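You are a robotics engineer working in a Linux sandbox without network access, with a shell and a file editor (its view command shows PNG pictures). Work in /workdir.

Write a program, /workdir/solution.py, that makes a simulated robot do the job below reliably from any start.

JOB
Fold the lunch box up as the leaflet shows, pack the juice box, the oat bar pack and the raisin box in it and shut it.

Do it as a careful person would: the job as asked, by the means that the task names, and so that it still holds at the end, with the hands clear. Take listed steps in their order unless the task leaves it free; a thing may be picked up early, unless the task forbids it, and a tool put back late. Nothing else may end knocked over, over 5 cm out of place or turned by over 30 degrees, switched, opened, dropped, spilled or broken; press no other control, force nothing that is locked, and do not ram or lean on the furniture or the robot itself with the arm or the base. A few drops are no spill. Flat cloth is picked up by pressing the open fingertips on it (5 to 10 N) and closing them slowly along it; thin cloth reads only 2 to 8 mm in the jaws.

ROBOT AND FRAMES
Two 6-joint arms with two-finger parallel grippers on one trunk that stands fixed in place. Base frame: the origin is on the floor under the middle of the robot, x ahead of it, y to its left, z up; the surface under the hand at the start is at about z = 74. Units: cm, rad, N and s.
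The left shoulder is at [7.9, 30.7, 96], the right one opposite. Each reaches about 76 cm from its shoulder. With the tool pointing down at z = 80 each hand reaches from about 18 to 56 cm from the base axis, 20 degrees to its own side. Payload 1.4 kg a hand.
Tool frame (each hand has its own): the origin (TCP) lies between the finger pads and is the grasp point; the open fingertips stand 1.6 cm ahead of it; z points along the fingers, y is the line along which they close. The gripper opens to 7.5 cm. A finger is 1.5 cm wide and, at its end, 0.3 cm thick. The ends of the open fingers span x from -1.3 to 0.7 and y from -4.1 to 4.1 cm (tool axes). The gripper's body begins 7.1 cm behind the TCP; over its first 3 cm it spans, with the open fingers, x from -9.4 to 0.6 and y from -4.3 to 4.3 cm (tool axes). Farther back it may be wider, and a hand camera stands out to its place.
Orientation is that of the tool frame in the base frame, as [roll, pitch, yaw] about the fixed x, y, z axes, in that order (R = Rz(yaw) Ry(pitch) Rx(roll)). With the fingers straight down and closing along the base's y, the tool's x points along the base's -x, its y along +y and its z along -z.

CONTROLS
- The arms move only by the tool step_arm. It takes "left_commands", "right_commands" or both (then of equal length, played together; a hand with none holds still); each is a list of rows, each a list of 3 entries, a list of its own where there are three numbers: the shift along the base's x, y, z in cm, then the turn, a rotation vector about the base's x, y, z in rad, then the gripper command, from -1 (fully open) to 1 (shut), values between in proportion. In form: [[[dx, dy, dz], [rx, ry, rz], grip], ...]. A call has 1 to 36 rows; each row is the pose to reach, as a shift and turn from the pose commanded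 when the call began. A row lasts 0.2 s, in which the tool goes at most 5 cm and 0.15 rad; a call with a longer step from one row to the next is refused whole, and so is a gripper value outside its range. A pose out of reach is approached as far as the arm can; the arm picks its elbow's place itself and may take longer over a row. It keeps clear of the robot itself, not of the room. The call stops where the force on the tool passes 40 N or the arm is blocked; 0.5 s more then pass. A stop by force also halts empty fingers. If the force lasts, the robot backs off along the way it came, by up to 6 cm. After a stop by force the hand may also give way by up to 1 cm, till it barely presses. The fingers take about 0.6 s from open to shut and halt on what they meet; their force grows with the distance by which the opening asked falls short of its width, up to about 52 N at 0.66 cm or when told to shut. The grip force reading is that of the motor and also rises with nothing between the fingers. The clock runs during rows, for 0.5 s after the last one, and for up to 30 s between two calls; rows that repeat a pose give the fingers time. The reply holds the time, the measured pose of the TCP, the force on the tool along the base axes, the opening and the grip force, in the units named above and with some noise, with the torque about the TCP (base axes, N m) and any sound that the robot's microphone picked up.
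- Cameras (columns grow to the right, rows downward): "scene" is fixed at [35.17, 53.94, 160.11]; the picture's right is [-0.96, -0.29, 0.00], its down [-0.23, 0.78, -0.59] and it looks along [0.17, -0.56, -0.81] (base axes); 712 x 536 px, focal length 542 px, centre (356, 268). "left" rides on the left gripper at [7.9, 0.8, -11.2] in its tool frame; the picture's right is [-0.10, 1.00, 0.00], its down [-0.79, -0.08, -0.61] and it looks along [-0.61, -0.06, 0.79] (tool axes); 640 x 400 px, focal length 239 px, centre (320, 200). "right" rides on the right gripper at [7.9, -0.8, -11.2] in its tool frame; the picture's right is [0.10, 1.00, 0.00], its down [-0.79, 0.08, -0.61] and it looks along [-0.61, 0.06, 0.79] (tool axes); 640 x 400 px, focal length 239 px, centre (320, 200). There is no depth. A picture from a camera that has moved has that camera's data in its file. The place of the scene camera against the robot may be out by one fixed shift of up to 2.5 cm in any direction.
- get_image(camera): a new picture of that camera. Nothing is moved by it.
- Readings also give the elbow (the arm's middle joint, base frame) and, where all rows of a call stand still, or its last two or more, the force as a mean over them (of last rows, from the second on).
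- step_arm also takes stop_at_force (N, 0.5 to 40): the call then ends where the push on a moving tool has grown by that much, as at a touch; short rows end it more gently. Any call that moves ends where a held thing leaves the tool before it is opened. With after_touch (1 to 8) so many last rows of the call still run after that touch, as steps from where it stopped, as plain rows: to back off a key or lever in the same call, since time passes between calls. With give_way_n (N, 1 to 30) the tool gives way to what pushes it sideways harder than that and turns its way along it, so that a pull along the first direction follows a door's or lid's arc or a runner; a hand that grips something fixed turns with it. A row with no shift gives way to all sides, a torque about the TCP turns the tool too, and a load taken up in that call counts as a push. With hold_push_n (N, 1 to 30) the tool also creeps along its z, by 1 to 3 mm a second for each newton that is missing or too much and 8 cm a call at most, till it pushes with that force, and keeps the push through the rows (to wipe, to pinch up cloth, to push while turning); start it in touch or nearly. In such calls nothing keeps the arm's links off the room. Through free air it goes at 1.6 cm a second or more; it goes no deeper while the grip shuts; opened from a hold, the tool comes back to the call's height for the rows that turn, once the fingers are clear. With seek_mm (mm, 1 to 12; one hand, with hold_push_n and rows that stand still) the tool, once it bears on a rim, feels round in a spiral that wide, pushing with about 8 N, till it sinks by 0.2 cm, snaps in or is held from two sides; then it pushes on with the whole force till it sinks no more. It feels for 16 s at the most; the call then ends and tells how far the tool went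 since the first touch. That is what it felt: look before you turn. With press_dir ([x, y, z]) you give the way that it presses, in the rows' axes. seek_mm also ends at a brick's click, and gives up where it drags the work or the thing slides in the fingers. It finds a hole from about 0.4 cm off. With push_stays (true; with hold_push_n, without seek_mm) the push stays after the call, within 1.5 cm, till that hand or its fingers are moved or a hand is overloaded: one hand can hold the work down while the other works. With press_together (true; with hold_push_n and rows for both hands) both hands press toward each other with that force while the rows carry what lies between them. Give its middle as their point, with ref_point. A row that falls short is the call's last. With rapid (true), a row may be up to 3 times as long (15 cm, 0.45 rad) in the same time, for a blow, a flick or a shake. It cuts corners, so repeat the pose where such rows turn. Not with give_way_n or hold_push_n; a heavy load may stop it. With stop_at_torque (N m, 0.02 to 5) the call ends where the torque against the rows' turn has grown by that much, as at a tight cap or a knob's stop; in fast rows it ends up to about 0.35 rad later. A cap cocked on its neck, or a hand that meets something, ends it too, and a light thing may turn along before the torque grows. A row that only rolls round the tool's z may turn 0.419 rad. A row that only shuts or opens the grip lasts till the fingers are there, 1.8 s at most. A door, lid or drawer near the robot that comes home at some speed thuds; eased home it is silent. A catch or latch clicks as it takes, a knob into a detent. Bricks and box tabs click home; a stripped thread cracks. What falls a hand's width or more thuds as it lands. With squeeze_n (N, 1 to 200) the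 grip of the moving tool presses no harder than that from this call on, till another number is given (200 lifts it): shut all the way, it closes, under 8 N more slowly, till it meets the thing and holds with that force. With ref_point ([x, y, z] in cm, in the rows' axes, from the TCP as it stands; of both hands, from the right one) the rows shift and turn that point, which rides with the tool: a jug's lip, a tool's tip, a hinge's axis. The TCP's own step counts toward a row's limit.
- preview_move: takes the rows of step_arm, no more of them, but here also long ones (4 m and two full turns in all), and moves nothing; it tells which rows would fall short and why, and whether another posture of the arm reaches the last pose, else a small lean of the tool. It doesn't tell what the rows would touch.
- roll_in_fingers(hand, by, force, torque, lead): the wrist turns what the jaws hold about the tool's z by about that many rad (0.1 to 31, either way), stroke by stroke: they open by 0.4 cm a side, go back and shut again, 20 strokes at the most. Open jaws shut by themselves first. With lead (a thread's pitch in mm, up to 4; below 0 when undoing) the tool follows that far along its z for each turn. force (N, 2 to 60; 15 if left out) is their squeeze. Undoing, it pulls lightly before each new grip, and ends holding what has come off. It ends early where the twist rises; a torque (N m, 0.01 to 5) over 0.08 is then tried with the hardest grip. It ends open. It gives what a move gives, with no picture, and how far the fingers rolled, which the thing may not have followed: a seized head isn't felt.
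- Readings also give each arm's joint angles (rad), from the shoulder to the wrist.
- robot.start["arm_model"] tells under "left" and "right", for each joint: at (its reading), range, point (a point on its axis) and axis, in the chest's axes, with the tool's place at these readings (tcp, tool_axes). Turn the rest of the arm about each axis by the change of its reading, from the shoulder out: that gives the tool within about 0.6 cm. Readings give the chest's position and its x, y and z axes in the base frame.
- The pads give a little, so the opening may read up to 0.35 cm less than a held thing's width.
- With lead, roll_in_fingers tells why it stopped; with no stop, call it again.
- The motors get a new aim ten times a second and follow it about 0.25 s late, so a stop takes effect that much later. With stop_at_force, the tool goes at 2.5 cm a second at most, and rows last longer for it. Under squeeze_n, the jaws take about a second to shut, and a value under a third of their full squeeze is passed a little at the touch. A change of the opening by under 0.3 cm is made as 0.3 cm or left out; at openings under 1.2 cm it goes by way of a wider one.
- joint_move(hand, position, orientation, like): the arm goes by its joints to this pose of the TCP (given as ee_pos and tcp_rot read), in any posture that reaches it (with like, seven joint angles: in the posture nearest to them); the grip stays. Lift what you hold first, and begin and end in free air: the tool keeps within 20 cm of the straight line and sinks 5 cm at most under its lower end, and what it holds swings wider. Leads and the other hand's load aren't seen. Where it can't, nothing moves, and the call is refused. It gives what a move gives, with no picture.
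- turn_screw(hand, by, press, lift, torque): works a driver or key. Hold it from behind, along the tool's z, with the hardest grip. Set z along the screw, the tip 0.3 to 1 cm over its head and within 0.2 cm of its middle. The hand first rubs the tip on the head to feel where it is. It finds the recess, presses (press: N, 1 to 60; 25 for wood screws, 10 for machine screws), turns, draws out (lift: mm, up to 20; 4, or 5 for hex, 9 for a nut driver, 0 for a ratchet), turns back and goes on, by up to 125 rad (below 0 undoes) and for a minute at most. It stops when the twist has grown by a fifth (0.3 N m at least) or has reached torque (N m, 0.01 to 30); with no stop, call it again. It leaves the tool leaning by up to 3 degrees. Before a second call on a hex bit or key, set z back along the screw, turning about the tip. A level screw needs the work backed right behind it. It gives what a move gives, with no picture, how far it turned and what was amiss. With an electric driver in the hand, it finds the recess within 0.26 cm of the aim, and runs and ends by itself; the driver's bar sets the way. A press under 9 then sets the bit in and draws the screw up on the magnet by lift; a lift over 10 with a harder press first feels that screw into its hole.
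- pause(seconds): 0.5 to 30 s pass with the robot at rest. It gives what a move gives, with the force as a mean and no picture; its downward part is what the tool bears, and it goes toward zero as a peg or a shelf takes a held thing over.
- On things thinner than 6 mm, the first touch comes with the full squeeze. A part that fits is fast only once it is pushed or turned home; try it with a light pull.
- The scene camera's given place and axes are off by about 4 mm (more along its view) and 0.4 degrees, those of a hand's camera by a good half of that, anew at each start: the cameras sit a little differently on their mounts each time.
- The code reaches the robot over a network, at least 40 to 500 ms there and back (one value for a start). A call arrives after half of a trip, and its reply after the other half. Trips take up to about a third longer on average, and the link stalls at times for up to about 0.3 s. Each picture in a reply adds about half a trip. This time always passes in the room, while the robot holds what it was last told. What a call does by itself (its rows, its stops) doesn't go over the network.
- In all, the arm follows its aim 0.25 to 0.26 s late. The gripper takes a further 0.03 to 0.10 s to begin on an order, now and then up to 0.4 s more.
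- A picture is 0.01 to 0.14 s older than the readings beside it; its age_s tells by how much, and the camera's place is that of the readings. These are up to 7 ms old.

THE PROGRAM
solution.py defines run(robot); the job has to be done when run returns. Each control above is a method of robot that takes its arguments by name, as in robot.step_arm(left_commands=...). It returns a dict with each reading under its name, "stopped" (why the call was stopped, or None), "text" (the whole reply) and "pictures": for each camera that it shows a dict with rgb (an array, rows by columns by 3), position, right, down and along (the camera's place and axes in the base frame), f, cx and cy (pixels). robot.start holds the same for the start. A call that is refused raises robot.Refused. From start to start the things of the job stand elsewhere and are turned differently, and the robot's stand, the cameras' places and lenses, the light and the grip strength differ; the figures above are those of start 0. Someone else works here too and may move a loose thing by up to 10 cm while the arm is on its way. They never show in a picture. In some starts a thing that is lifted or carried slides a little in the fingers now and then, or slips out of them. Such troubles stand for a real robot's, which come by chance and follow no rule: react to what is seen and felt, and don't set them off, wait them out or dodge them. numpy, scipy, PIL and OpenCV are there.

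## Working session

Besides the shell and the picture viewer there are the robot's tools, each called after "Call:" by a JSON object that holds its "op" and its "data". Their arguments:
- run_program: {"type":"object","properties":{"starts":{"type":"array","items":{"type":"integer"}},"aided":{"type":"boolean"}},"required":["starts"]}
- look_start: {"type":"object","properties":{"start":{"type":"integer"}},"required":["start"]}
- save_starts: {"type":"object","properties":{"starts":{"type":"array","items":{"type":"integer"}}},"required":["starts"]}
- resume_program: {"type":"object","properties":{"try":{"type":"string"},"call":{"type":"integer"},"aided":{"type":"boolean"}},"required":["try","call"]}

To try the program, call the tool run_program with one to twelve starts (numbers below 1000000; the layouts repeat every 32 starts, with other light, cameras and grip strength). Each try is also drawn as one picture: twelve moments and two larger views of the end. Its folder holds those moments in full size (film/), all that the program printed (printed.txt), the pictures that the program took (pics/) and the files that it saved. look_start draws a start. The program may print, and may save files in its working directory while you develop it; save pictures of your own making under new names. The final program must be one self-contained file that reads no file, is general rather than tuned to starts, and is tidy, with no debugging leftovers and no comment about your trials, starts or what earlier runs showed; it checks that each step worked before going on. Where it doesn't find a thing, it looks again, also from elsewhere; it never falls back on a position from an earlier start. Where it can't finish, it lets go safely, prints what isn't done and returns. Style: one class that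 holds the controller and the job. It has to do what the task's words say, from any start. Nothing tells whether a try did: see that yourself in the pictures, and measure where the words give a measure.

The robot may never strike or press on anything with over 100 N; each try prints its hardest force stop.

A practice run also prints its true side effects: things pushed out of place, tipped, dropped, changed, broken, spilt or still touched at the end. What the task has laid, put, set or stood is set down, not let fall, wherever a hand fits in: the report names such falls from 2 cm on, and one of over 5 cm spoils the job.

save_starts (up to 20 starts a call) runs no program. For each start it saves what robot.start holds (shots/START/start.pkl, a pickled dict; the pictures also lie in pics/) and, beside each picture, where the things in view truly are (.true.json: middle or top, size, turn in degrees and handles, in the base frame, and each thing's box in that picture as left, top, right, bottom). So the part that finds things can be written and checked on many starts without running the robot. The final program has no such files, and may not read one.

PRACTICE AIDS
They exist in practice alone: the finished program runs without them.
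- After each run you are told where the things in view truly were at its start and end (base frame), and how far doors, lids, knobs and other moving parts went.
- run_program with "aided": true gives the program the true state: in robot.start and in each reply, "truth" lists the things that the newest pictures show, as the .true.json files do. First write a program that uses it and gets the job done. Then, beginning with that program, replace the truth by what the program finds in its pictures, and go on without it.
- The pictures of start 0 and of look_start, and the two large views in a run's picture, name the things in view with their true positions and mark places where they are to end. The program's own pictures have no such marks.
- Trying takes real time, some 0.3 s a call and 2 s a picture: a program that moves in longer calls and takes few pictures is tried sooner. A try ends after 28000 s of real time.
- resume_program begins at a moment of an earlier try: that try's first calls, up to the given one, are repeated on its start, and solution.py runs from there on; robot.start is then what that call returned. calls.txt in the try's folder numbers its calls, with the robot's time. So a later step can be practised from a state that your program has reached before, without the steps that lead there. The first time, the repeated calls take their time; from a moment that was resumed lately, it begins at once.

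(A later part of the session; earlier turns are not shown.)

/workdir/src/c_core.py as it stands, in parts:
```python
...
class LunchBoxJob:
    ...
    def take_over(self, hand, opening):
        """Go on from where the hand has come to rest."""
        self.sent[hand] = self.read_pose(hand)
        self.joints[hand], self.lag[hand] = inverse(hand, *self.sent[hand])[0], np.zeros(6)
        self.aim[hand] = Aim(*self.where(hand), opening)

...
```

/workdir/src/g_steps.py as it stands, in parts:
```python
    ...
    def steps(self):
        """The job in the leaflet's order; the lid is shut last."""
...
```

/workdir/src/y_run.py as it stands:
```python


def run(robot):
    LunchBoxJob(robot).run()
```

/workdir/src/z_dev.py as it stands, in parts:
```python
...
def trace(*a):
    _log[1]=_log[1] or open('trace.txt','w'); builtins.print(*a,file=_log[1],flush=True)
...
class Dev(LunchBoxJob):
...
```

```bash
cd /workdir; ./mk all
```

```text
(no output)
```

Call:
{"op": "run_program", "data": {"starts": [22,30,19,9,1,28], "aided": true}}

```text
start 22: the program ran to its end; ended at 1356 s after 479 calls; force stops 2, the hardest at 40 N; side effects: none; picture: runs/090_start22/film.png
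truly, at the start (base frame, cm): lunch box middle [38.9, 14.1, 74.1], turned 13.0 degrees; juice box middle [52.2, -18.5, 75.5], turned -35.0 degrees; lunch box inside top [38.9, 14.2, 74.2], turned 13.0 degrees; oat bar pack middle [36.4, -24.3, 74.9], turned -127.0 degrees; raisin box middle [22.9, -16.9, 75.0], turned 37.0 degrees; lunch box left side middle [27.5, 11.4, 74.1], turned to -0.0 degrees (shut 90.0, open 0.0); lunch box left front ear middle [29.6, 2.3, 74.1], turned to -0.0 degrees (shut 90.0, open 0.0); lunch box left back ear middle [25.4, 20.6, 74.1], turned to 0.0 degrees (shut 90.0, open 0.0); lunch box front wall middle [41.1, 4.5, 74.1], turned to -0.0 degrees (shut 90.0, open 0.0); lunch box back wall middle [36.7, 23.6, 74.1], turned to -0.0 degrees (shut 90.0, open 0.0); lunch box wall top middle [41.9, 1.2, 74.1], turned to -0.0 degrees (shut 90.0, open 0.0); lunch box inner wall middle [42.6, -2.0, 74.1], turned to -0.0 degrees (shut 90.0, open 0.0); lunch box right side middle [50.3, 16.7, 74.1], turned to -0.0 degrees (shut 90.0, open 0.0); lunch box left lid wing middle [24.2, 30.8, 74.1], turned to 0.0 degrees (shut 90.0, open 0.0); lunch box lid middle [34.6, 32.8, 74.1], turned to 0.0 degrees (shut 90.0, open 0.0); lunch box right front ear middle [52.4, 7.5, 74.1], turned to -0.0 degrees (shut 90.0, open 0.0)
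truly, at the end (base frame, cm): lunch box middle [39.4, -1.1, 74.1], turned 1.0 degrees; juice box middle [44.0, -1.3, 75.7], turned 93.0 degrees; lunch box inside top [39.4, -1.0, 74.2], turned 1.0 degrees; oat bar pack middle [39.8, -0.9, 75.1], turned -85.0 degrees; raisin box middle [34.7, -2.2, 75.2], turned 90.0 degrees; lunch box wall top middle [39.5, -7.6, 80.3], turned to 83.1 degrees (shut 90.0, open 0.0); lunch box front wall middle [39.5, -7.8, 77.2], turned to 89.6 degrees (shut 90.0, open 0.0); lunch box inner wall middle [39.5, -7.3, 77.3], turned to 96.2 degrees (shut 90.0, open 0.0); lunch box lid flap middle [39.5, -7.0, 77.4], turned to 87.2 degrees (shut 90.0, open 0.0); lunch box left back ear middle [33.6, 5.3, 77.2], turned to 90.5 degrees (shut 90.0, open 0.0); lunch box back wall middle [39.3, 5.7, 77.2], turned to 88.2 degrees (shut 90.0, open 0.0); lunch box left lid wing middle [31.1, -1.0, 77.9], turned to 88.6 degrees (shut 90.0, open 0.0); lunch box left side middle [30.8, -1.2, 77.2], turned to 89.5 degrees (shut 90.0, open 0.0)
truly, parts that move: lunch box left side turns from 90 (shut) to 0 (open) degrees: -0 at the start, -0 to 151.6 on the way, 89.5 at the end; lunch box left front ear turns from 90 (shut) to 0 (open) degrees: -0 at the start, -33.3 to 156.3 on the way, 89.6 at the end; lunch box left back ear turns from 90 (shut) to 0 (open) degrees: 0 at the start, -33.2 to 164.3 on the way, 90.5 at the end; lunch box front wall turns from 90 (shut) to 0 (open) degrees: -0 at the start, -0.3 to 90.4 on the way, 89.6 at the end; lunch box back wall turns from 90 (shut) to 0 (open) degrees: -0 at the start, -2 to 90.4 on the way, 88.2 at the end; lunch box wall top turns from 90 (shut) to 0 (open) degrees: -0 at the start, -0.5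 to 90.4 on the way, 83.1 at the end; lunch box inner wall turns from 90 (shut) to 0 (open) degrees: -0 at the start, -0.3 to 134 on the way, 96.2 at the end; lunch box right side turns from 90 (shut) to 0 (open) degrees: -0 at the start, -0 to 146.9 on the way, 89.5 at the end

start 30: the program ran to its end; ended at 538 s after 192 calls; force stops 0; side effects: none; picture: runs/090_start30/film.png
truly, at the start (base frame, cm): lunch box middle [33.7, 10.5, 74.1], turned 7.0 degrees; juice box middle [57.3, -16.0, 75.5], turned 112.0 degrees; lunch box inside top [33.7, 10.6, 74.2], turned 7.0 degrees; oat bar pack middle [36.5, -17.1, 74.9], turned -93.0 degrees; raisin box middle [48.0, -19.6, 75.0], turned 1.0 degrees; lunch box left side middle [22.1, 9.0, 74.1], turned to -0.0 degrees (shut 90.0, open 0.0); lunch box left front ear middle [23.3, -0.3, 74.1], turned to -0.0 degrees (shut 90.0, open 0.0); lunch box front wall middle [34.9, 0.7, 74.1], turned to -0.0 degrees (shut 90.0, open 0.0); lunch box left back ear middle [20.9, 18.4, 74.1], turned to 0.0 degrees (shut 90.0, open 0.0); lunch box wall top middle [35.3, -2.6, 74.1], turned to -0.0 degrees (shut 90.0, open 0.0); lunch box back wall middle [32.4, 20.2, 74.1], turned to -0.0 degrees (shut 90.0, open 0.0); lunch box inner wall middle [35.7, -5.8, 74.1], turned to -0.0 degrees (shut 90.0, open 0.0); lunch box right side middle [45.3, 12.0, 74.1], turned to -0.0 degrees (shut 90.0, open 0.0); lunch box right front ear middle [46.4, 2.6, 74.1], turned to -0.0 degrees (shut 90.0, open 0.0); lunch box left lid wing middle [20.7, 28.6, 74.1], turned to 0.0 degrees (shut 90.0, open 0.0); lunch box right back ear middle [44.1, 21.3, 74.1], turned to 0.0 degrees (shut 90.0, open 0.0)
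truly, at the end (base frame, cm): lunch box middle [33.1, 15.5, 74.1], turned -12.0 degrees; juice box middle [44.8, -29.2, 75.5], turned 89.0 degrees; lunch box inside top [33.1, 15.6, 74.2], turned -12.0 degrees; oat bar pack middle [38.0, -29.1, 74.9], turned -91.0 degrees; raisin box middle [30.1, -29.0, 75.0], turned 88.0 degrees; lunch box left lid wing middle [26.8, 36.8, 74.1], turned to 0.0 degrees (shut 90.0, open 0.0); lunch box lid flap middle [38.9, 43.1, 74.1], turned to 0.0 degrees (shut 90.0, open 0.0); lunch box lid middle [37.1, 34.3, 74.1], turned to -0.0 degrees (shut 90.0, open 0.0); lunch box left back ear middle [23.6, 27.1, 74.1], turned to 0.2 degrees (shut 90.0, open 0.0); lunch box back wall middle [35.1, 25.1, 74.1], turned to 0.0 degrees (shut 90.0, open 0.0); lunch box right lid wing middle [47.5, 32.5, 74.1], turned to 0.3 degrees (shut 90.0, open 0.0); lunch box right back ear middle [44.0, 22.7, 77.2], turned to -7.9 degrees (shut 90.0, open 0.0); lunch box left side middle [21.6, 17.9, 74.1], turned to 0.1 degrees (shut 90.0, open 0.0); lunch box right side middle [41.6, 13.6, 77.2], turned to 87.3 degrees (shut 90.0, open 0.0); lunch box left front ear middle [19.7, 8.7, 74.1], turned to 0.0 degrees (shut 90.0, open 0.0); lunch box front wall middle [31.0, 5.8, 74.1], turned to 0.0 degrees (shut 90.0, open 0.0)
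truly, parts that move: lunch box left side turns from 90 (shut) to 0 (open) degrees: -0 at the start, -0 to 0.1 on the way, 0.1 at the end; lunch box left front ear turns from 90 (shut) to 0 (open) degrees: -0 at the start, -0 to -0 on the way, 0 at the end; lunch box front wall turns from 90 (shut) to 0 (open) degrees: -0 at the start, -0.1 to 0.1 on the way, 0 at the end; lunch box left back ear turns from 90 (shut) to 0 (open) degrees: 0 at the start, 0 to 0.2 on the way, 0.2 at the end; lunch box wall top turns from 90 (shut) to 0 (open) degrees: -0 at the start, -0.1 to -0 on the way, -0.1 at the end; lunch box back wall turns from 90 (shut) to 0 (open) degrees: -0 at the start, -0 to 0.1 on the way, 0 at the end; lunch box inner wall turns from 90 (shut) to 0 (open) degrees: -0 at the start, -0 to 0.1 on the way, 0 at the end; lunch box right side turns from 90 (shut) to 0 (open) degrees: -0 at the start, -0 to 146.7 on the way, 87.3 at the end

start 19: the program ran to its end; ended at 669 s after 237 calls; force stops 0; side effects: none; picture: runs/090_start19/film.png
truly, at the start (base frame, cm): lunch box middle [33.9, 14.6, 74.1], turned 175.0 degrees; juice box middle [40.8, -33.8, 75.5], turned -166.0 degrees; lunch box inside top [33.8, 14.5, 74.2], turned 175.0 degrees; oat bar pack middle [27.1, -24.2, 74.9], turned -127.0 degrees; raisin box middle [24.5, -35.6, 75.0], turned 88.0 degrees; lunch box back wall middle [33.1, 4.8, 74.1], turned to -0.0 degrees (shut 90.0, open 0.0); lunch box right back ear middle [21.5, 6.1, 74.1], turned to 0.0 degrees (shut 90.0, open 0.0); lunch box right lid wing middle [21.7, -4.1, 74.1], turned to 0.0 degrees (shut 90.0, open 0.0); lunch box lid middle [32.3, -4.6, 74.1], turned to 0.0 degrees (shut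 90.0, open 0.0); lunch box right side middle [22.2, 15.5, 74.1], turned to -0.0 degrees (shut 90.0, open 0.0); lunch box lid flap middle [31.6, -13.6, 74.1], turned to -0.0 degrees (shut 90.0, open 0.0); lunch box left back ear middle [44.7, 4.3, 74.1], turned to 0.0 degrees (shut 90.0, open 0.0); lunch box left lid wing middle [42.8, -5.8, 74.1], turned to 0.0 degrees (shut 90.0, open 0.0); lunch box left side middle [45.5, 13.6, 74.1], turned to -0.0 degrees (shut 90.0, open 0.0); lunch box right front ear middle [23.0, 24.9, 74.1], turned to -0.0 degrees (shut 90.0, open 0.0); lunch box front wall middle [34.6, 24.4, 74.1], turned to -0.0 degrees (shut 90.0, open 0.0)
truly, at the end (base frame, cm): lunch box middle [37.2, 15.4, 74.1], turned -19.0 degrees; juice box middle [40.8, -33.8, 75.5], turned -166.0 degrees; lunch box inside top [37.2, 15.5, 74.2], turned -19.0 degrees; oat bar pack middle [29.8, -29.7, 74.9], turned -91.0 degrees; raisin box middle [50.8, -30.1, 75.0], turned 89.0 degrees; lunch box left lid wing middle [33.4, 37.4, 74.1], turned to 0.0 degrees (shut 90.0, open 0.0); lunch box left back ear middle [31.3, 27.2, 77.2], turned to -12.9 degrees (shut 90.0, open 0.0); lunch box lid middle [43.3, 33.7, 74.1], turned to 0.0 degrees (shut 90.0, open 0.0); lunch box lid flap middle [46.2, 42.2, 74.1], turned to -0.0 degrees (shut 90.0, open 0.0); lunch box left side middle [29.0, 18.2, 77.2], turned to 89.1 degrees (shut 90.0, open 0.0); lunch box back wall middle [40.3, 24.7, 74.1], turned to 0.0 degrees (shut 90.0, open 0.0); lunch box right back ear middle [48.9, 21.4, 77.2], turned to -9.8 degrees (shut 90.0, open 0.0); lunch box right lid wing middle [53.4, 30.7, 74.1], turned to 0.1 degrees (shut 90.0, open 0.0); lunch box left front ear middle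 [25.4, 9.5, 77.2], turned to -12.9 degrees (shut 90.0, open 0.0); lunch box right side middle [45.4, 12.6, 77.2], turned to 87.7 degrees (shut 90.0, open 0.0); lunch box right front ear middle [40.6, 7.4, 77.3], turned to 89.5 degrees (shut 90.0, open 0.0)
truly, parts that move: lunch box back wall turns from 90 (shut) to 0 (open) degrees: -0 at the start, -0 to 0.9 on the way, 0 at the end; lunch box right back ear turns from 90 (shut) to 0 (open) degrees: 0 at the start, -23.2 to 0.5 on the way, -9.8 at the end; lunch box right lid wing turns from 90 (shut) to 0 (open) degrees: 0 at the start, -0.1 to 0.1 on the way, 0.1 at the end; lunch box lid turns from 90 (shut) to 0 (open) degrees: 0 at the start, 0 to 0.1 on the way, 0 at the end; lunch box right side turns from 90 (shut) to 0 (open) degrees: -0 at the start, -0 to 147.7 on the way, 87.7 at the end; lunch box lid flap turns from 90 (shut) to 0 (open) degrees: -0 at the start, -0 to -0 on the way, -0 at the end; lunch box left back ear turns from 90 (shut) to 0 (open) degrees: 0 at the start, -27.7 to 0.5 on the way, -12.9 at the end; lunch box left lid wing turns from 90 (shut) to 0 (open) degrees: 0 at the start, 0 to 0.1 on the way, 0 at the end

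start 9: the program ran to its end; ended at 717 s after 277 calls; force stops 0; side effects: none; picture: runs/090_start9/film.png
truly, at the start (base frame, cm): lunch box middle [46.4, 16.8, 74.1], turned 59.0 degrees; juice box middle [48.1, -15.3, 75.5], turned 29.0 degrees; lunch box inside top [46.3, 16.8, 74.2], turned 59.0 degrees; oat bar pack middle [62.6, -16.4, 74.9], turned 98.0 degrees; raisin box middle [42.6, -25.3, 75.0], turned 133.0 degrees; lunch box left back ear middle [32.3, 11.6, 74.1], turned to 0.0 degrees (shut 90.0, open 0.0); lunch box left lid wing middle [24.1, 17.9, 74.1], turned to 0.0 degrees (shut 90.0, open 0.0); lunch box left side middle [40.3, 6.8, 74.1], turned to -0.0 degrees (shut 90.0, open 0.0); lunch box back wall middle [38.0, 21.9, 74.1], turned to -0.0 degrees (shut 90.0, open 0.0); lunch box lid middle [29.9, 26.7, 74.1], turned to -0.0 degrees (shut 90.0, open 0.0); lunch box left front ear middle [48.4, 1.9, 74.1], turned to -0.0 degrees (shut 90.0, open 0.0); lunch box lid flap middle [22.1, 31.4, 74.1], turned to -0.0 degrees (shut 90.0, open 0.0); lunch box right back ear middle [44.3, 31.6, 74.1], turned to 0.0 degrees (shut 90.0, open 0.0); lunch box front wall middle [54.8, 11.7, 74.1], turned to -0.0 degrees (shut 90.0, open 0.0); lunch box right lid wing middle [35.0, 36.0, 74.1], turned to 0.0 degrees (shut 90.0, open 0.0); lunch box right side middle [52.4, 26.8, 74.1], turned to -0.0 degrees (shut 90.0, open 0.0)
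truly, at the end (base frame, cm): lunch box middle [40.0, 7.0, 74.1], turned -1.0 degrees; juice box middle [47.2, -30.1, 75.5], turned 90.0 degrees; lunch box inside top [40.0, 7.1, 74.2], turned -1.0 degrees; oat bar pack middle [39.5, -29.7, 74.9], turned 88.0 degrees; raisin box middle [31.5, -29.8, 75.0], turned -90.0 degrees; lunch box left lid wing middle [29.8, 26.8, 74.1], turned to 0.1 degrees (shut 90.0, open 0.0); lunch box lid flap middle [40.5, 35.3, 74.1], turned to 0.0 degrees (shut 90.0, open 0.0); lunch box lid middle [40.3, 26.2, 74.1], turned to -0.0 degrees (shut 90.0, open 0.0); lunch box left back ear middle [33.5, 13.6, 77.9], turned to 90.1 degrees (shut 90.0, open 0.0); lunch box back wall middle [40.2, 16.8, 74.1], turned to -0.0 degrees (shut 90.0, open 0.0); lunch box right lid wing middle [50.9, 26.4, 74.2], turned to 1.3 degrees (shut 90.0, open 0.0); lunch box right back ear middle [45.9, 13.3, 77.3], turned to 91.1 degrees (shut 90.0, open 0.0); lunch box left side middle [30.5, 7.1, 77.1], turned to 73.9 degrees (shut 90.0, open 0.0); lunch box inner wall middle [39.7, -9.5, 74.2], turned to 0.2 degrees (shut 90.0, open 0.0); lunch box wall top middle [39.7, -6.2, 74.1], turned to 0.1 degrees (shut 90.0, open 0.0)
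truly, parts that move: lunch box left back ear turns from 90 (shut) to 0 (open) degrees: 0 at the start, -36.5 to 164.1 on the way, 90.1 at the end; lunch box left lid wing turns from 90 (shut) to 0 (open) degrees: 0 at the start, 0 to 0.2 on the way, 0.1 at the end; lunch box left side turns from 90 (shut) to 0 (open) degrees: -0 at the start, -0 to 152.2 on the way, 73.9 at the end; lunch box back wall turns from 90 (shut) to 0 (open) degrees: -0 at the start, -1.2 to 1 on the way, -0 at the end; lunch box lid turns from 90 (shut) to 0 (open) degrees: -0 at the start, -0.1 to 0.3 on the way, -0 at the end; lunch box left front ear turns from 90 (shut) to 0 (open) degrees: -0 at the start, -36.6 to 156.8 on the way, 88.2 at the end; lunch box lid flap turns from 90 (shut) to 0 (open) degrees: -0 at the start, -0 to 0.3 on the way, 0 at the end; lunch box right back ear turns from 90 (shut) to 0 (open) degrees: 0 at the start, -17 to 162.2 on the way, 91.1 at the end

start 1: the program ran to its end; ended at 1185 s after 415 calls; force stops 0; side effects: none; picture: runs/090_start1/film.png
truly, at the start (base frame, cm): lunch box middle [47.6, 15.6, 74.1], turned -6.0 degrees; juice box middle [66.8, -8.4, 75.5], turned -100.0 degrees; lunch box inside top [47.6, 15.7, 74.2], turned -6.0 degrees; oat bar pack middle [42.7, -18.0, 74.9], turned 118.0 degrees; raisin box middle [41.6, -5.0, 75.1], turned -116.0 degrees; lunch box left front ear middle [35.0, 7.5, 74.1], turned to -0.0 degrees (shut 90.0, open 0.0); lunch box left side middle [36.0, 16.9, 74.1], turned to 0.0 degrees (shut 90.0, open 0.0); lunch box left back ear middle [37.0, 26.2, 74.1], turned to 0.0 degrees (shut 90.0, open 0.0); lunch box front wall middle [46.6, 5.8, 74.1], turned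 to -0.0 degrees (shut 90.0, open 0.0); lunch box wall top middle [46.2, 2.5, 74.1], turned to -0.0 degrees (shut 90.0, open 0.0); lunch box inner wall middle [45.9, -0.7, 74.1], turned to -0.0 degrees (shut 90.0, open 0.0); lunch box back wall middle [48.6, 25.4, 74.1], turned to -0.0 degrees (shut 90.0, open 0.0); lunch box left lid wing middle [39.2, 36.3, 74.1], turned to 0.0 degrees (shut 90.0, open 0.0); lunch box right front ear middle [58.2, 5.0, 74.1], turned to -0.0 degrees (shut 90.0, open 0.0); lunch box right side middle [59.2, 14.4, 74.1], turned to -0.0 degrees (shut 90.0, open 0.0); lunch box lid middle [49.7, 34.8, 74.1], turned to -0.0 degrees (shut 90.0, open 0.0)
truly, at the end (base frame, cm): lunch box middle [41.3, -0.2, 74.1], turned 0.0 degrees; lunch box left front ear middle [35.6, -6.6, 77.2], turned to 89.6 degrees (shut 90.0, open 0.0); lunch box left back ear middle [35.6, 6.3, 77.2], turned to 90.5 degrees (shut 90.0, open 0.0); lunch box wall top middle [41.3, -6.7, 80.3], turned to 83.1 degrees (shut 90.0, open 0.0); lunch box front wall middle [41.3, -6.9, 77.2], turned to 89.6 degrees (shut 90.0, open 0.0); lunch box back wall middle [41.3, 6.7, 77.2], turned to 88.2 degrees (shut 90.0, open 0.0); lunch box inner wall middle [41.3, -6.4, 77.3], turned to 96.2 degrees (shut 90.0, open 0.0); lunch box lid flap middle [41.3, -6.0, 77.4], turned to 87.4 degrees (shut 90.0, open 0.0); lunch box right front ear middle [47.0, -6.6, 77.2], turned to 89.6 degrees (shut 90.0, open 0.0)
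truly, parts that move: lunch box left front ear turns from 90 (shut) to 0 (open) degrees: -0 at the start, -27.7 to 156.8 on the way, 89.6 at the end; lunch box left side turns from 90 (shut) to 0 (open) degrees: 0 at the start, -0.1 to 150.1 on the way, 89.6 at the end; lunch box left back ear turns from 90 (shut) to 0 (open) degrees: 0 at the start, -27.7 to 165.7 on the way, 90.5 at the end; lunch box front wall turns from 90 (shut) to 0 (open) degrees: -0 at the start, -0.7 to 90.4 on the way, 89.6 at the end; lunch box wall top turns from 90 (shut) to 0 (open) degrees: -0 at the start, -0.5 to 90.2 on the way, 83.1 at the end; lunch box inner wall turns from 90 (shut) to 0 (open) degrees: -0 at the start, -0.4 to 131 on the way, 96.2 at the end; lunch box back wall turns from 90 (shut) to 0 (open) degrees: -0 at the start, -1 to 90.4 on the way, 88.2 at the end; lunch box left lid wing turns from 90 (shut) to 0 (open) degrees: 0 at the start, 0 to 162.6 on the way, 88.8 at the end

start 28: the program ran to its end; ended at 275 s after 99 calls; force stops 0; side effects: none; picture: runs/090_start28/film.png
truly, at the start (base frame, cm): lunch box middle [41.7, 1.2, 74.1], turned 22.0 degrees; juice box middle [38.1, -18.2, 75.6], turned 116.0 degrees; lunch box inside top [41.7, 1.3, 74.2], turned 22.0 degrees; oat bar pack middle [26.0, -17.0, 74.9], turned -35.0 degrees; raisin box middle [53.1, -23.9, 75.0], turned 116.0 degrees; lunch box left back ear middle [27.4, 5.5, 74.1], turned to -0.0 degrees (shut 90.0, open 0.0); lunch box left side middle [30.9, -3.2, 74.1], turned to 0.0 degrees (shut 90.0, open 0.0); lunch box left lid wing middle [24.5, 15.4, 74.1], turned to 0.0 degrees (shut 90.0, open 0.0); lunch box back wall middle [38.0, 10.3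, 74.1], turned to 0.0 degrees (shut 90.0, open 0.0); lunch box left front ear middle [34.4, -11.9, 74.1], turned to -0.0 degrees (shut 90.0, open 0.0); lunch box lid middle [34.5, 19.0, 74.1], turned to -0.0 degrees (shut 90.0, open 0.0); lunch box front wall middle [45.4, -7.9, 74.1], turned to 0.0 degrees (shut 90.0, open 0.0); lunch box inner wall middle [47.9, -14.1, 74.1], turned to -0.0 degrees (shut 90.0, open 0.0); lunch box wall top middle [46.7, -11.0, 74.1], turned to -0.0 degrees (shut 90.0, open 0.0); lunch box right back ear middle [49.0, 14.3, 74.1], turned to 0.0 degrees (shut 90.0, open 0.0); lunch box lid flap middle [31.1, 27.4, 74.1], turned to -0.0 degrees (shut 90.0, open 0.0)
truly, at the end (base frame, cm): lunch box middle [41.6, 1.1, 74.1], turned 22.0 degrees; juice box middle [37.9, -29.7, 75.5], turned 89.0 degrees; lunch box inside top [41.6, 1.2, 74.2], turned 22.0 degrees; oat bar pack middle [26.0, -17.0, 74.9], turned -35.0 degrees; raisin box middle [30.1, -29.6, 75.0], turned 89.0 degrees; lunch box lid flap middle [31.1, 27.4, 74.1], turned to -0.0 degrees (shut 90.0, open 0.0); lunch box lid middle [34.5, 19.0, 74.1], turned to 0.0 degrees (shut 90.0, open 0.0); lunch box right lid wing middle [44.1, 23.3, 74.1], turned to 0.0 degrees (shut 90.0, open 0.0); lunch box left lid wing middle [24.5, 15.4, 74.1], turned to 0.0 degrees (shut 90.0, open 0.0); lunch box left front ear middle [34.3, -12.0, 74.1], turned to -0.0 degrees (shut 90.0, open 0.0); lunch box back wall middle [38.0, 10.2, 74.1], turned to -0.0 degrees (shut 90.0, open 0.0); lunch box inner wall middle [47.8, -14.2, 74.1], turned to 0.0 degrees (shut 90.0, open 0.0); lunch box right back ear middle [49.0, 14.2, 74.1], turned to 0.0 degrees (shut 90.0, open 0.0); lunch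 box wall top middle [46.5, -11.1, 74.1], turned to 0.0 degrees (shut 90.0, open 0.0); lunch box left back ear middle [27.3, 5.5, 74.1], turned to 0.0 degrees (shut 90.0, open 0.0); lunch box left side middle [30.8, -3.3, 74.1], turned to 0.0 degrees (shut 90.0, open 0.0)
truly, parts that move: lunch box left back ear turns from 90 (shut) to 0 (open) degrees: -0 at the start, -0 to -0 on the way, 0 at the end; lunch box left side turns from 90 (shut) to 0 (open) degrees: 0 at the start, 0 to 0 on the way, 0 at the end; lunch box left lid wing turns from 90 (shut) to 0 (open) degrees: 0 at the start, 0 to 0 on the way, 0 at the end; lunch box back wall turns from 90 (shut) to 0 (open) degrees: 0 at the start, 0 to 0 on the way, -0 at the end; lunch box left front ear turns from 90 (shut) to 0 (open) degrees: -0 at the start, -0 to -0 on the way, -0 at the end; lunch box lid turns from 90 (shut) to 0 (open) degrees: -0 at the start, -0 to -0 on the way, 0 at the end; lunch box front wall turns from 90 (shut) to 0 (open) degrees: 0 at the start, 0 to 0 on the way, -0 at the end; lunch box inner wall turns from 90 (shut) to 0 (open) degrees: -0 at the start, -0 to -0 on the way, 0 at the end
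```

```bash
cd /workdir; for d in runs/090_*; do echo $d; grep -v "^ look\|^ sight" $d/log.txt | cut -c1-150 | tail -n +3 | awk '/^==/{l=$0;next}{if(l)print l;l="";print}END{print l}' | head -20; done
```

```text
runs/090_start1
== 8 the front wall call 205 t 595 real 1058 cpu 78
   ! 248 {'heard': 'click, click'}
== 17 taking the hands away call 414 t 1181 real 2281 cpu 129
The lunch box is folded, packed and shut.

runs/090_start19
== 5 an ear call 179 t 519 real 822 cpu 65
   ! 184 {'right ': "row 2 (row 2: the arm would meet the robot's body; short by 0.6 cm and 0.017 rad)"}
   ! 185 {'right ': "row 1 (row 1: the arm would meet the robot's body; short by 1.8 cm and 0.052 rad)"}
   ! 186 {'right ': "row 1 (row 1: the arm would meet the robot's body; short by 1.2 cm and 0.035 rad)"}
fold_ear: the card could not be pressed down
   ! 200 {'right ': "row 1 (row 1: the arm would meet the robot's body; short by 1.9 cm and 0.052 rad)"}
   ! 201 {'right ': "row 1 (row 1: the arm would meet the robot's body; short by 1.1 cm and 0.017 rad)"}
   ! 202 {'right ': "row 1 (row 1: the arm would meet the robot's body; short by 0.7 cm and 0.0 rad)"}
fold_ear: the card could not be pressed down
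   ! 216 {'right ': "row 1 (row 1: the arm would meet the robot's body; short by 0.6 cm and 0.017 rad)"}
   ! 217 {'right ': "row 1 (row 1: the arm would meet the robot's body; short by 1.9 cm and 0.07 rad)"}
   ! 218 {'right ': "row 1 (row 1: the arm would meet the robot's body; short by 1.3 cm and 0.052 rad)"}
fold_ear: the card could not be pressed down
   ! 232 {'right ': "row 1 (row 1: the arm would meet the robot's body; short by 1.9 cm and 0.052 rad)"}
   ! 233 {'right ': "row 1 (row 1: the arm would meet the robot's body; short by 1.2 cm and 0.035 rad)"}
   ! 234 {'right ': "row 1 (row 1: the arm would meet the robot's body; short by 0.8 cm and 0.035 rad)"}
fold_ear: the card could not be pressed down
Not done: an ear, an ear, an ear, the front wall, the far wing, the near wing, the flap, the back wall, packing the juice box, packing the oat bar pac

runs/090_start22
== 3 the near side call 108 t 283 real 429 cpu 31
   ! 121 {'stopped': 'stopped in row 3 (left hand): the force on the tool passed its limit at 40 N (the readings are from after the stop); 
fold_up: stopped in row 3 (left hand): the force on the tool passed its limit at 40 N (the readings are from after the stop); the commanded pose is no
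== 8 the front wall call 218 t 623 real 1117 cpu 81
   ! 256 {'stopped': 'stopped in row 13 (right hand): the force on the tool passed its limit at 40 N (the readings are from after the stop)
fold_front: stopped in row 13 (right hand): the force on the tool passed its limit at 40 N (the readings are from after the stop); the commanded pose 
   ! 301 {'heard': 'click, click'}
== 13 packing the juice box call 410 t 1145 real 2236 cpu 144
stow: the juice box is not in the jaws
== 17 taking the hands away call 478 t 1351 real 2601 cpu 160
The lunch box is folded, packed and shut.

runs/090_start28
== 1 making room call 25 t 63 real 84 cpu 13
   ! 54 {'right ': "row 5 (row 5: the arm would meet the robot's body; short by 0.7 cm and 0.0 rad)"}
put_aside: right hand out of reach, approached as far as the arm can
   ! 68 {'right ': "row 5 (row 5: the arm would meet the robot's body; short by 1.0 cm and 0.0 rad)"}
put_aside: right hand out of reach, approached as far as the arm can
   ! 82 {'right ': "row 5 (row 5: the arm would meet the robot's body; short by 0.9 cm and 0.0 rad)"}
put_aside: right hand out of reach, approached as far as the arm can
   ! 96 {'right ': "row 5 (row 5: the arm would meet the robot's body; short by 1.0 cm and 0.0 rad)"}
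put_aside: right hand out of reach, approached as far as the arm can
Not done: making room, the far side, the near side, an ear, an ear, an ear, an ear, the front wall, the far wing, the near wing, the flap, the back wa

runs/090_start30
== 1 making room call 25 t 61 real 86 cpu 12
put_aside: the juice box can't be gripped where it lies
== 3 the near side call 129 t 344 real 497 cpu 37
   pin room 2.3
fold_up: the left hand cannot reach [17.8 16.9 76.7]
   pin room 2.2
fold_up: the left hand cannot reach [18.2 16.8 76.7]
   pin room 2.2
fold_up: the left hand cannot reach [18.3 16.8 76.8]
   pin room 2.2
fold_up: the left hand cannot reach [18.3 16.9 76.8]
Not done: the near side, an ear, an ear, an ear, an ear, the front wall, the far wing, the near wing, the flap, the back wall, packing the juice box, 

runs/090_start9
== 3 the near side call 116 t 287 real 427 cpu 32
   pin room 2.9
== 8 the front wall call 202 t 550 real 949 cpu 75
fold_front: the inner wall's tabs did not click
fold_front: the card cannot be slid from where it lies
fold_front: the card cannot be slid from where it lies
fold_front: the card cannot be slid from where it lies
Not done: the front wall, the far wing, the near wing, the flap, the back wall, packing the juice box, packing the oat bar pack, packing the raisin bo
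```

```bash
cd /workdir/runs; t(){ awk -v a=$2 -v b=$3 '{n=$1; if(n=="#"){n=$3}; if(n+0>=a && n+0<=b) print}' 090_start$1/trace.txt | sed 's/\[ */[/g; s/  */ /g' | cut -c1-170; }; t 22 116 124; echo; t 22 232 258; grep -A12 "row 3 (left hand)" 090_start22/trace.txt | head -14 | cut -c1-200
```

```text
116 304 stroke l 2 aim [-15.8 -0. 0.9] push [0. 0. 0.] err [0.1 0.1 -0. ] F [0.1, -1.9, 2.1] w 7.51
117 307 stroke l 10 aim [-14.5 -0. -0.1] push [7.3 -1.7 -1.5] err [0.1 0.3 0.1] F [-7.5, 3.7, 1.6] w 7.51
118 311 stroke l 17 aim [-13.4 -0. 3.4] push [5.9 -1.4 -4.4] err [4.8 -1. 0.7] F [-2.2, 1.6, 0.9] w 7.51
119 313 stroke l 4 aim [-15.8 0. 3.5] push [0. 0. 0.] err [-0.2 0.1 -0. ] F [2.1, -0.9, -0.2] w 7.51
120 314 stroke l 1 aim [-15.8 -0. 0.9] push [0. 0. 0.] err [-0.1 0. -0.1] F [-1.6, -1.4, 0.5] w 7.51
# ! 121 {'stopped': 'stopped in row 3 (left hand): the force on the tool passed its limit at 40 N (the readings are from after the stop); 
121 315 stroke l 10 aim [-12.3 0. 0.4] push [0. 0. 0.] err [0. 0. 0.] F [0.0, -0.8, -0.9] w 7.51
122 318 retreat l 9 aim [-12.3 0. 12. ] push [0. 0. 0.] err [-0. 0. -0.] F [0.4, 0.6, -2.0] w 7.51
123 322 park l 15 aim [-17.3 22.6 20. ] push [0. 0. 0.] err [-0. -0. -0.1] F [-1.2, -1.3, -1.0] w 7.51
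124 324 retreat r 9 aim [2.1 -0.4 12. ] push [0. 0. 0.] err [-0.5 -0.8 -0.8] F [-4.1, -3.0, -0.7] w 0.0

232 653 press l 2 aim [-0. 28.4 0.2] push [0. 0. 0.] err [0. -0. 0.1] F [-1.6, 0.2, 1.2] w 0.0
232 653 press r 2 aim [-0. -16.5 0.2] push [0. 0. 0.] err [-0.5 -0.6 -0. ] F [0.9, 0.3, 4.4] w 0.0
233 654 press l 1 aim [-0. 28.4 0.2] push [-0. -0. -5.] err [-0. -0. 0.] F [1.7, 0.3, 5.9] w 0.0
233 654 press r 1 aim [-0. -16.5 0.2] push [-0. -0. -5.] err [-0.5 -0.7 -0. ] F [-0.3, 0.0, 9.7] w 0.0
234 657 drag l 13 aim [-1.6 25.6 0.2] push [-1.1 -1.7 -5. ] err [0.2 0.5 0.1] F [2.0, 1.9, 4.9] w 0.0
234 657 drag r 13 aim [0.4 -19.2 0.2] push [0.2 -2. -5. ] err [-0.2 0.2 -0. ] F [0.7, 2.9, 6.4] w 0.0
235 660 let_go l 9 aim [-0.3 27.7 12. ] push [0. 0. 0.] err [-0.1 0.1 -0. ] F [-0.1, -0.3, 0.0] w 0.0
235 660 let_go r 9 aim [-0.3 -17.2 12. ] push [0. 0. 0.] err [-0.7 -0.6 -0.8] F [-0.2, 0.0, -1.0] w 0.0
# look 236 l 167/181 box [38.9 6.5 -0.8] (38.9 6.6 -1.0 t0) Ef+=92(88)
# look 237 r 223/274 box [38.9 6.5 -0.8] (38.9 6.6 -1.0 t0) Ef+=92(88)
238 672 park r 13 aim [-12.2 -48.6 20. ] push [0. 0. 0.] err [-0.5 -0.6 -0.7] F [-0.6, 1.2, -0.1] w 7.49
239 675 approach l 13 aim [-1. 1.5 7.2] push [0. 0. 0.] err [-0.1 -0. -0.2] F [0.3, 0.2, 0.5] w 0.0
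# look 240 l 217/262 box [38.9 6.4 -0.8] (38.9 6.6 -1.0 t0) 
241 678 press l 3 aim [-1. 1.5 1.7] push [0. 0. 0.] err [-0.1 -0.1 -0.1] F [-0.6, 0.1, -0.2] w 0.0
242 679 press l 2 aim [-1. 1.5 0.2] push [0. 0. 0.] err [-0.1 -0.1 0.1] F [-1.2, 0.7, 2.2] w 0.0
243 680 press l 4 aim [-1. 1.5 0.2] push [-0. -3. -20.] err [-0.4 -0. -0.3] F [1.1, 1.9, 19.8] w 0.0
244 685 catch_front r 17 aim [-0. -20.5 4.9] push [0. 0. 0.] err [-0.5 -0.6 -0.6] F [1.1, -0.1, 0.4] w 7.49
# look 245 r 91/153 box [38.8 6.4 -0.8] (39.0 6.5 -1.0 t0) Ef+=91(88)
246 688 stroke r 2 aim [0. -20.5 0.9] push [0. 0. 0.] err [-0.6 -0.7 -0.6] F [1.7, 0.5, 0.4] w 7.49
247 691 stroke r 12 aim [-0. -19.2 -0.1] push [0.2 11. -1.5] err [-0.7 0.3 -0. ] F [1.1, -9.4, 3.0] w 7.51
248 696 stroke r 24 aim [-0. -17. 4.5] push [0.1 6.8 -8.7] err [-0.7 -1.4 -1.8] F [3.3, -5.7, 0.9] w 7.51
249 698 stroke r 6 aim [0. -20.6 3.5] push [0. 0. 0.] err [-0.5 -1. -0.7] F [3.2, 1.5, -1.3] w 7.49
250 699 stroke r 1 aim [0. -20.5 0.9] push [0. 0. 0.] err [-0.5 -0.8 -0.6] F [-0.7, -0.3, 1.5] w 7.49
251 702 stroke r 10 aim [-0. -19.2 -0.1] push [0.1 8. -1.5] err [-0.7 0.2 -0. ] F [-1.8, -7.2, 3.9] w 7.51
252 707 stroke r 22 aim [-0. -14.9 5.5] push [0. 1.1 -2.6] err [-0.4 -0. -1.2] F [-3.6, -2.9, 1.0] w 7.49
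253 709 stroke r 6 aim [0. -20.6 3.5] push [0. 0. 0.] err [-0.6 -0.8 -0.7] F [2.5, 0.4, 0.0] w 7.49
254 711 catch_front r 5 aim [0. -21.2 6.9] push [0. 0. 0.] err [-0.5 -0.8 -0.7] F [-0.3, -0.5, 0.2] w 7.49
# look 255 r 106/163 box [38.9 6.2 -0.4] (38.9 6.6 -1.0 t0) Ef+=91(88) R=4(1) I=10(1)
# ! 256 {'stopped': 'stopped in row 13 (right hand): the force on the tool passed its limit at 40 N (the readings are from after the stop)
256 716 raise_front r 13 aim [-6.6 -21.3 0.3] push [0. 0. 0.] err [0. 0. 0.] F [0.0, -0.6, -0.5] w 0.0
257 718 retreat l 9 aim [-1.1 1.4 12. ] push [0. 0. 0.] err [-0.5 0.4 -0.5] F [-1.4, 1.0, -1.4] w 0.0
258 722 park l 14 aim [-13.1 35.7 20. ] push [0. 0. 0.] err [-0.5 0.4 -0.5] F [-1.5, 0.8, -0.3] w 7.47
stopped in row 3 (left hand): the force on the tool passed its limit at 40 N (the readings are from after the stop); the commanded pose is now the measured one
#    ! 121 {'stopped': 'stopped in row 3 (left hand): the force on the tool passed its limit at 40 N (the readings are from after the stop); 
121 315 stroke l 10 aim [-12.3   0.    0.4] push [0. 0. 0.] err [0. 0. 0.] F [0.0, -0.8, -0.9] w 7.51
# fold_up: stopped in row 3 (left hand): the force on the tool passed its limit at 40 N (the readings are from after the stop); the commanded pose is now the measured one
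122 318 retreat l 9 aim [-12.3   0.   12. ] push [0. 0. 0.] err [-0.  0. -0.] F [0.4, 0.6, -2.0] w 7.51
123 322 park l 15 aim [-17.3  22.6  20. ] push [0. 0. 0.] err [-0.  -0.  -0.1] F [-1.2, -1.3, -1.0] w 7.51
124 324 retreat r 9 aim [ 2.1 -0.4 12. ] push [0. 0. 0.] err [-0.5 -0.8 -0.8] F [-4.1, -3.0, -0.7] w 0.0
125 329 park r 20 aim [  1.6 -59.2  20. ] push [0. 0. 0.] err [-0.6 -0.8 -0.7] F [-0.1, 1.1, -0.2] w 7.47
126 332 look_again l 12 aim [-4.3  8.6 20. ] push [0. 0. 0.] err [ 0.1 -0.1  0. ] F [-0.9, 0.0, -0.7] w 7.51
#  look 127 l 262/278 box [ 38.   16.2 -13. ] (37.9 16.1 -13.0 t0) S-=-0(4) S+=87
128 336 park l 9 aim [-17.5  22.4  20. ] push [0. 0. 0.] err [-0.1  0.1 -0.1] F [-0.8, -0.5, -0.2] w 7.51
129 341 look_again r 21 aim [ 0.1 -5.6 20. ] push [0. 0. 0.] err [-0.6 -0.7 -0.6] F [-1.5, -2.1, 0.0] w 7.47
#  look 130 r 209/235 box [ 38.   16.2 -12.9] (37.9 16.1 -13.0 t0) S-=1(4)
131 347 park r 19 aim [  1.3 -59.4  20. ] push [0. 0. 0.] err [-0.5 -0.7 -0.8] F [-0.8, 0.9, -0.7] w 7.47
```

```bash
cd /workdir/runs; t(){ awk -v a=$2 -v b=$3 '{n=$1; if(n=="#"){n=$3}; if(n+0>=a && n+0<=b) print}' 090_start$1/trace.txt | sed 's/\[ */[/g; s/  */ /g' | cut -c1-170; }; t 9 216 236; grep "^ look" 090_start9/log.txt | tail -7; grep -h edge 090_*/log.txt | cut -c1-75
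```

```text
216 580 press l 2 aim [-1. 2.5 0.2] push [0. 0. 0.] err [-0.1 -0.2 0.3] F [-1.2, 0.8, 3.4] w 0.0
217 582 press l 4 aim [-1. 2.5 0.2] push [-0.1 -3. -20. ] err [-0.5 -0.2 -0. ] F [0.5, 2.9, 21.9] w 0.0
218 586 catch_front r 17 aim [-0. -20.5 4.9] push [0. 0. 0.] err [-0.2 0. -0.1] F [0.8, 0.3, 0.6] w 7.49
# look 219 r 128/191 box [38.4 6.4 -2.7] (38.6 6.6 -3.0 t0) 
220 589 stroke r 2 aim [0. -20.5 0.9] push [0. 0. 0.] err [-0.3 0. 0. ] F [-0.4, 0.4, 0.4] w 7.49
221 592 stroke r 12 aim [-0. -19.2 -0.1] push [0.5 11. -1.5] err [-0.2 0.4 -0.1] F [-4.8, -13.0, 0.9] w 7.49
222 597 stroke r 24 aim [0. -17. 4.5] push [0.3 6.8 -8.7] err [0.9 4. -0.9] F [-1.5, 0.1, -0.2] w 7.49
223 599 stroke r 6 aim [0. -20.6 3.5] push [0. 0. 0.] err [-0.2 -0. -0. ] F [-1.5, -1.8, -0.4] w 7.49
224 600 stroke r 1 aim [0. -20.5 0.9] push [0. 0. 0.] err [0. 0.1 0. ] F [-0.1, -0.5, 1.9] w 7.49
225 603 stroke r 10 aim [-0. -19.2 -0.1] push [0.4 8. -1.5] err [-0.1 0.4 -0.1] F [2.6, -6.7, 0.9] w 7.49
226 608 stroke r 22 aim [-0. -14.9 5.5] push [0.1 1.1 -2.6] err [0.1 0.6 -0.5] F [-4.5, -1.8, 0.4] w 7.49
227 610 stroke r 6 aim [0. -20.6 3.5] push [0. 0. 0.] err [0.1 -0.1 -0.1] F [2.3, 0.8, -0.5] w 7.49
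228 611 catch_front r 5 aim [0. -21.2 6.9] push [0. 0. 0.] err [-0.1 -0.1 -0. ] F [-0.4, 0.3, -0.8] w 7.49
# look 229 r 138/201 box [38.5 6.3 -2.4] (38.6 6.6 -3.0 t0) R=5(0) I=11(0)
230 616 raise_front r 13 aim [-6. -18.5 0.4] push [0. 0.7 0. ] err [-0.4 0.1 0.1] F [-1.4, -0.2, 0.0] w 0.0
231 621 raise_front r 18 aim [-6. -6.5 7.8] push [0.1 1.5 0. ] err [0. 0.2 0.4] F [0.2, -1.3, 0.6] w 6.01
232 622 insist r 3 aim [-6. -4.4 8.9] push [0. 0.5 -0.8] err [-0. 0. -0.1] F [-0.3, -0.4, 0.3] w 6.93
233 623 insist r 2 aim [-6. -3.4 7.7] push [0. 0.4 -1.8] err [-0.2 -0.4 -0.7] F [0.1, -1.3, -1.8] w 6.93
234 624 insist r 1 aim [-6. -3.4 7.7] push [0.3 0.9 -1. ] err [0. -0.2 -0.5] F [0.7, -0.9, -0.4] w 6.93
235 624 insist r 1 aim [-6. -3.4 7.7] push [0.3 1. -0.4] err [0.1 0.1 -0.3] F [1.1, 0.0, 1.2] w 6.93
236 625 insist r 2 aim [-6. -2.9 6.5] push [0.2 0.3 -0. ] err [0.1 0.1 0.2] F [-1.5, -0.7, 1.2] w 6.2
 look 229 r 138/201 box [38.5  6.3 -2.4] (38.6 6.6 -3.0 t0) R=5(0) I=11(0)
 look 255 l 266/312 box [40.   6.9 -1.3] (40.0 7.0 -1.0 t0) S-=75 S+=88 F=43 R=17 I=58
 look 258 r 197/253 box [40.1  6.8 -1. ] (40.0 7.0 -1.0 t0) F=53(0) R=15(0) I=50(0)
 look 263 l 262/309 box [40.1  6.9 -1. ] (40.0 7.0 -1.0 t0) 
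 look 266 r 189/246 box [40.1  6.9 -1. ] (40.0 7.0 -1.0 t0) F=54(0) R=15(0) I=49(0)
 look 271 l 265/312 box [40.1  6.9 -1.1] (40.0 7.0 -1.0 t0) 
 look 274 r 203/257 box [40.1  6.8 -1. ] (40.0 7.0 -1.0 t0) F=54(0) R=15(0) I=49(0)
 edge 31.5 end -46.0 foot [89. 89. 89. 89. 74. 73. 73. 74. 75. 77.] {'j': (
 edge 16.5 end -60.0 foot [87. 86. 67. 65. 62. 59. 56. 61. 89. 89.] {'j': (
 edge 17.5 end -51.0 foot [89. 89. 86. 74. 61. 63. 64. 64. 66. 89.] {'o': (
 edge 16.5 end -52.0 foot [89. 89. 89. 65. 63. 61. 58. 57. 86. 80.] {'j': (
 edge 17.5 end -47.0 foot [86. 86. 85. 53. 52. 52. 52. 52. 59. 89.] {'j': (
 edge 26.5 end -56.0 foot [89. 89. 89. 71. 71. 72. 73. 73. 89. 89.] {'j': (
```

```bash
cd /workdir/runs; for s in 22 1; do echo start $s; awk '/== 8 /{f=1} /== 9 /{f=0} f' 090_start$s/trace.txt | grep -E "stroke r (2[0-9]) |# +look.*I=|raise_front|seat_tabs" | tail -14 | sed 's/\[ */[/g; s/  */ /g' | cut -c1-150; done; echo sides; for s in 22 1 9 19 30; do grep -E "stroke l (1[5-9]|[23][0-9]) |^# +look.* (S[-+]|W[-+]|Fl)=[0-9]{1,2}(\(| |$)" 090_start$s/trace.txt | sed 's/\[ */[/g; s/  */ /g; s/aim.*err/err/; s/ w 7.*//; s/ w 4.*//; s/ w 3.*//; s/box.*t0)//' | awk '/stroke/{printf "%s %s %s %s | ",$1,$7,$8,$9;p=1;next} p{print $0; p=0}'; echo; done
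```

```text
start 22
252 707 stroke r 22 aim [-0. -14.9 5.5] push [0. 1.1 -2.6] err [-0.4 -0. -1.2] F [-3.6, -2.9, 1.0] w 7.49
# look 255 r 106/163 box [38.9 6.2 -0.4] (38.9 6.6 -1.0 t0) Ef+=91(88) R=4(1) I=10(1)
256 716 raise_front r 13 aim [-6.6 -21.3 0.3] push [0. 0. 0.] err [0. 0. 0.] F [0.0, -0.6, -0.5] w 0.0
# look 262 l 287/321 box [39. 6.4 -0.7] (39.0 6.5 -1.0 t0) Ef-=88 Ef+=90 F=-1 I=2
276 776 stroke r 24 aim [-0. -17. 4.5] push [0.1 6.8 -8.7] err [-0.3 -0.9 -1.5] F [-5.1, -10.0, 2.9] w 7.51
280 787 stroke r 22 aim [-0. -14.9 5.5] push [0. 1.1 -2.6] err [-0.3 -0.7 -0.8] F [-0.5, -1.8, 0.3] w 7.51
# look 283 r 135/177 box [39. 6.3 -0.2] (39.0 6.5 0.0 t0) F=0 I=17(21)
284 795 raise_front r 13 aim [-6. -18.3 0.8] push [0. 0.7 0. ] err [-0.1 0. -0.2] F [3.3, -0.2, -1.9] w 0.0
285 799 raise_front r 17 aim [-6. -6.5 7.8] push [0. 1.5 0. ] err [-0.1 0.1 -0. ] F [-0.8, -1.3, 1.0] w 5.99
298 820 seat_tabs r 10 aim [2.5 -6.5 8.2] push [0. 0. 0.] err [-0. 0.2 0.3] F [0.7, -0.7, 1.4] w 1.48
299 823 seat_tabs r 10 aim [4.4 -6.5 5.2] push [0. 0. -10.] err [0.8 0.6 1.6] F [-2.9, -1.3, 15.6] w 0.65
300 825 seat_tabs r 6 aim [4.4 -6.5 5.2] push [0. 0. -16.] err [0.8 0.6 1.5] F [-1.7, 0.0, 19.8] w 0.68
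301 827 seat_tabs r 6 aim [4.4 -6.5 5.2] push [0. 0. -22.] err [0.6 0.6 1.1] F [-2.8, -0.1, 27.3] w 0.7
302 831 seat_tabs r 16 aim [4.4 -6.5 15.2] push [0. 0. 0.] err [3.8 2.8 -0.4] F [3.9, 3.4, 0.4] w 3.01
start 1
225 647 stroke r 24 aim [-0. -17. 4.5] push [0.2 6.8 -8.7] err [0.8 4. -1.2] F [0.7, 0.3, -0.7] w 7.49
229 658 stroke r 22 aim [-0. -14.9 5.5] push [0. 1.1 -2.6] err [-0.3 -0.8 -0.5] F [-0.7, -1.9, 1.1] w 7.49
# look 232 r 155/195 box [40.5 6.5 -2.5] (40.7 6.8 -2.0 t0) I=21
233 667 raise_front r 13 aim [-6. -18.1 1.4] push [0. 0.7 0. ] err [-0.1 0.1 0.1] F [1.1, -1.0, 0.5] w 0.0
234 671 raise_front r 16 aim [-6. -6.5 7.8] push [0.1 1.5 0. ] err [-0.1 0.3 0.4] F [-1.6, -1.4, 0.9] w 5.97
245 691 seat_tabs r 10 aim [2.5 -6.5 8.2] push [0. 0. 0.] err [0. 0.1 0.9] F [2.2, 0.9, 2.5] w 0.55
246 694 seat_tabs r 10 aim [4.4 -6.5 5.2] push [0. 0. -10.] err [0.3 0.4 1.6] F [-2.9, -0.1, 13.5] w 0.62
247 696 seat_tabs r 6 aim [4.4 -6.5 5.2] push [0. 0. -16.] err [0.3 0.4 1.5] F [-4.3, -1.1, 18.9] w 0.62
248 698 seat_tabs r 6 aim [4.4 -6.5 5.2] push [0. 0. -22.] err [0.1 0.4 1.1] F [-5.5, -1.4, 24.5] w 0.62
249 702 seat_tabs r 16 aim [4.4 -6.5 15.2] push [0. 0. 0.] err [4.3 3.2 -0. ] F [-3.0, -1.3, 1.0] w 2.96
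sides
92 [0.2 -0.4 -0.8] | 96 [-1. 0.3 -0.8] | # look 99 l 132/160  S+=33
118 [4.8 -1. 0.7] | # look 127 l 262/278  S-=-0(4) S+=87
141 [0. 0.3 -0.3] | 145 [0.7 0.2 -0.2] | # look 148 l 163/192  S-=32
319 [0.2 0.1 -1.2] | 323 [-0.7 0.3 -1.1] | # look 326 l 120/133  W+=29
345 [-0.4 0.5 -0.6] | 349 [-0.1 0.4 -0.5] | # look 358 l 98/108  W-=94
371 [-0.4 0.6 -0.9] | 375 [-0.7 0.2 -0.8] | # look 378 l 113/130  Fl=29

103 [0.4 -0.4 -1.1] | 107 [-0.6 0.1 -0.6] | # look 110 l 107/125  S+=29
129 [0.1 0. -0.2] | 133 [0.8 0.1 -0.2] | # look 136 l 149/178  S-=31(33)
266 [0.4 -0.2 -0.9] | 270 [-0.7 -0.1 -0.9] | # look 273 l 118/128  W+=32
292 [1. 0.1 -0.3] | 296 [0.9 0.2 -0.2] | # look 299 l 90/94  W-=33
318 [-0.1 0.5 -0.8] | 322 [-0.2 -0.5 -0.3] | # look 325 l 110/128  Fl=32

100 [0.2 -0.3 -0.9] | 104 [-0.4 -0.1 -0.6] | # look 107 l 126/139  S+=27
126 [-0.1 0.4 -0.3] | 130 [1. 0.1 -0.1] | # look 133 l 167/193  S-=34(36)

122 [0.3 -0.2 -0.7] | 126 [-1.4 0.5 -1. | # look 129 l 137/153  S+=37
148 [5.5 -1.3 0.8] | 152 [0.6 0.1 -0.2] | # look 155 l 150/173  S-=27

113 [0.2 -0.2 -0.6] | 117 [-1. 0.3 -0.7] | # look 120 l 121/154  S+=33
139 [5.5 -1.5 -0. | 143 [1.6 -0.1 -0. | # look 146 l 61/80  S-=38(0) S+=81(87)
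```

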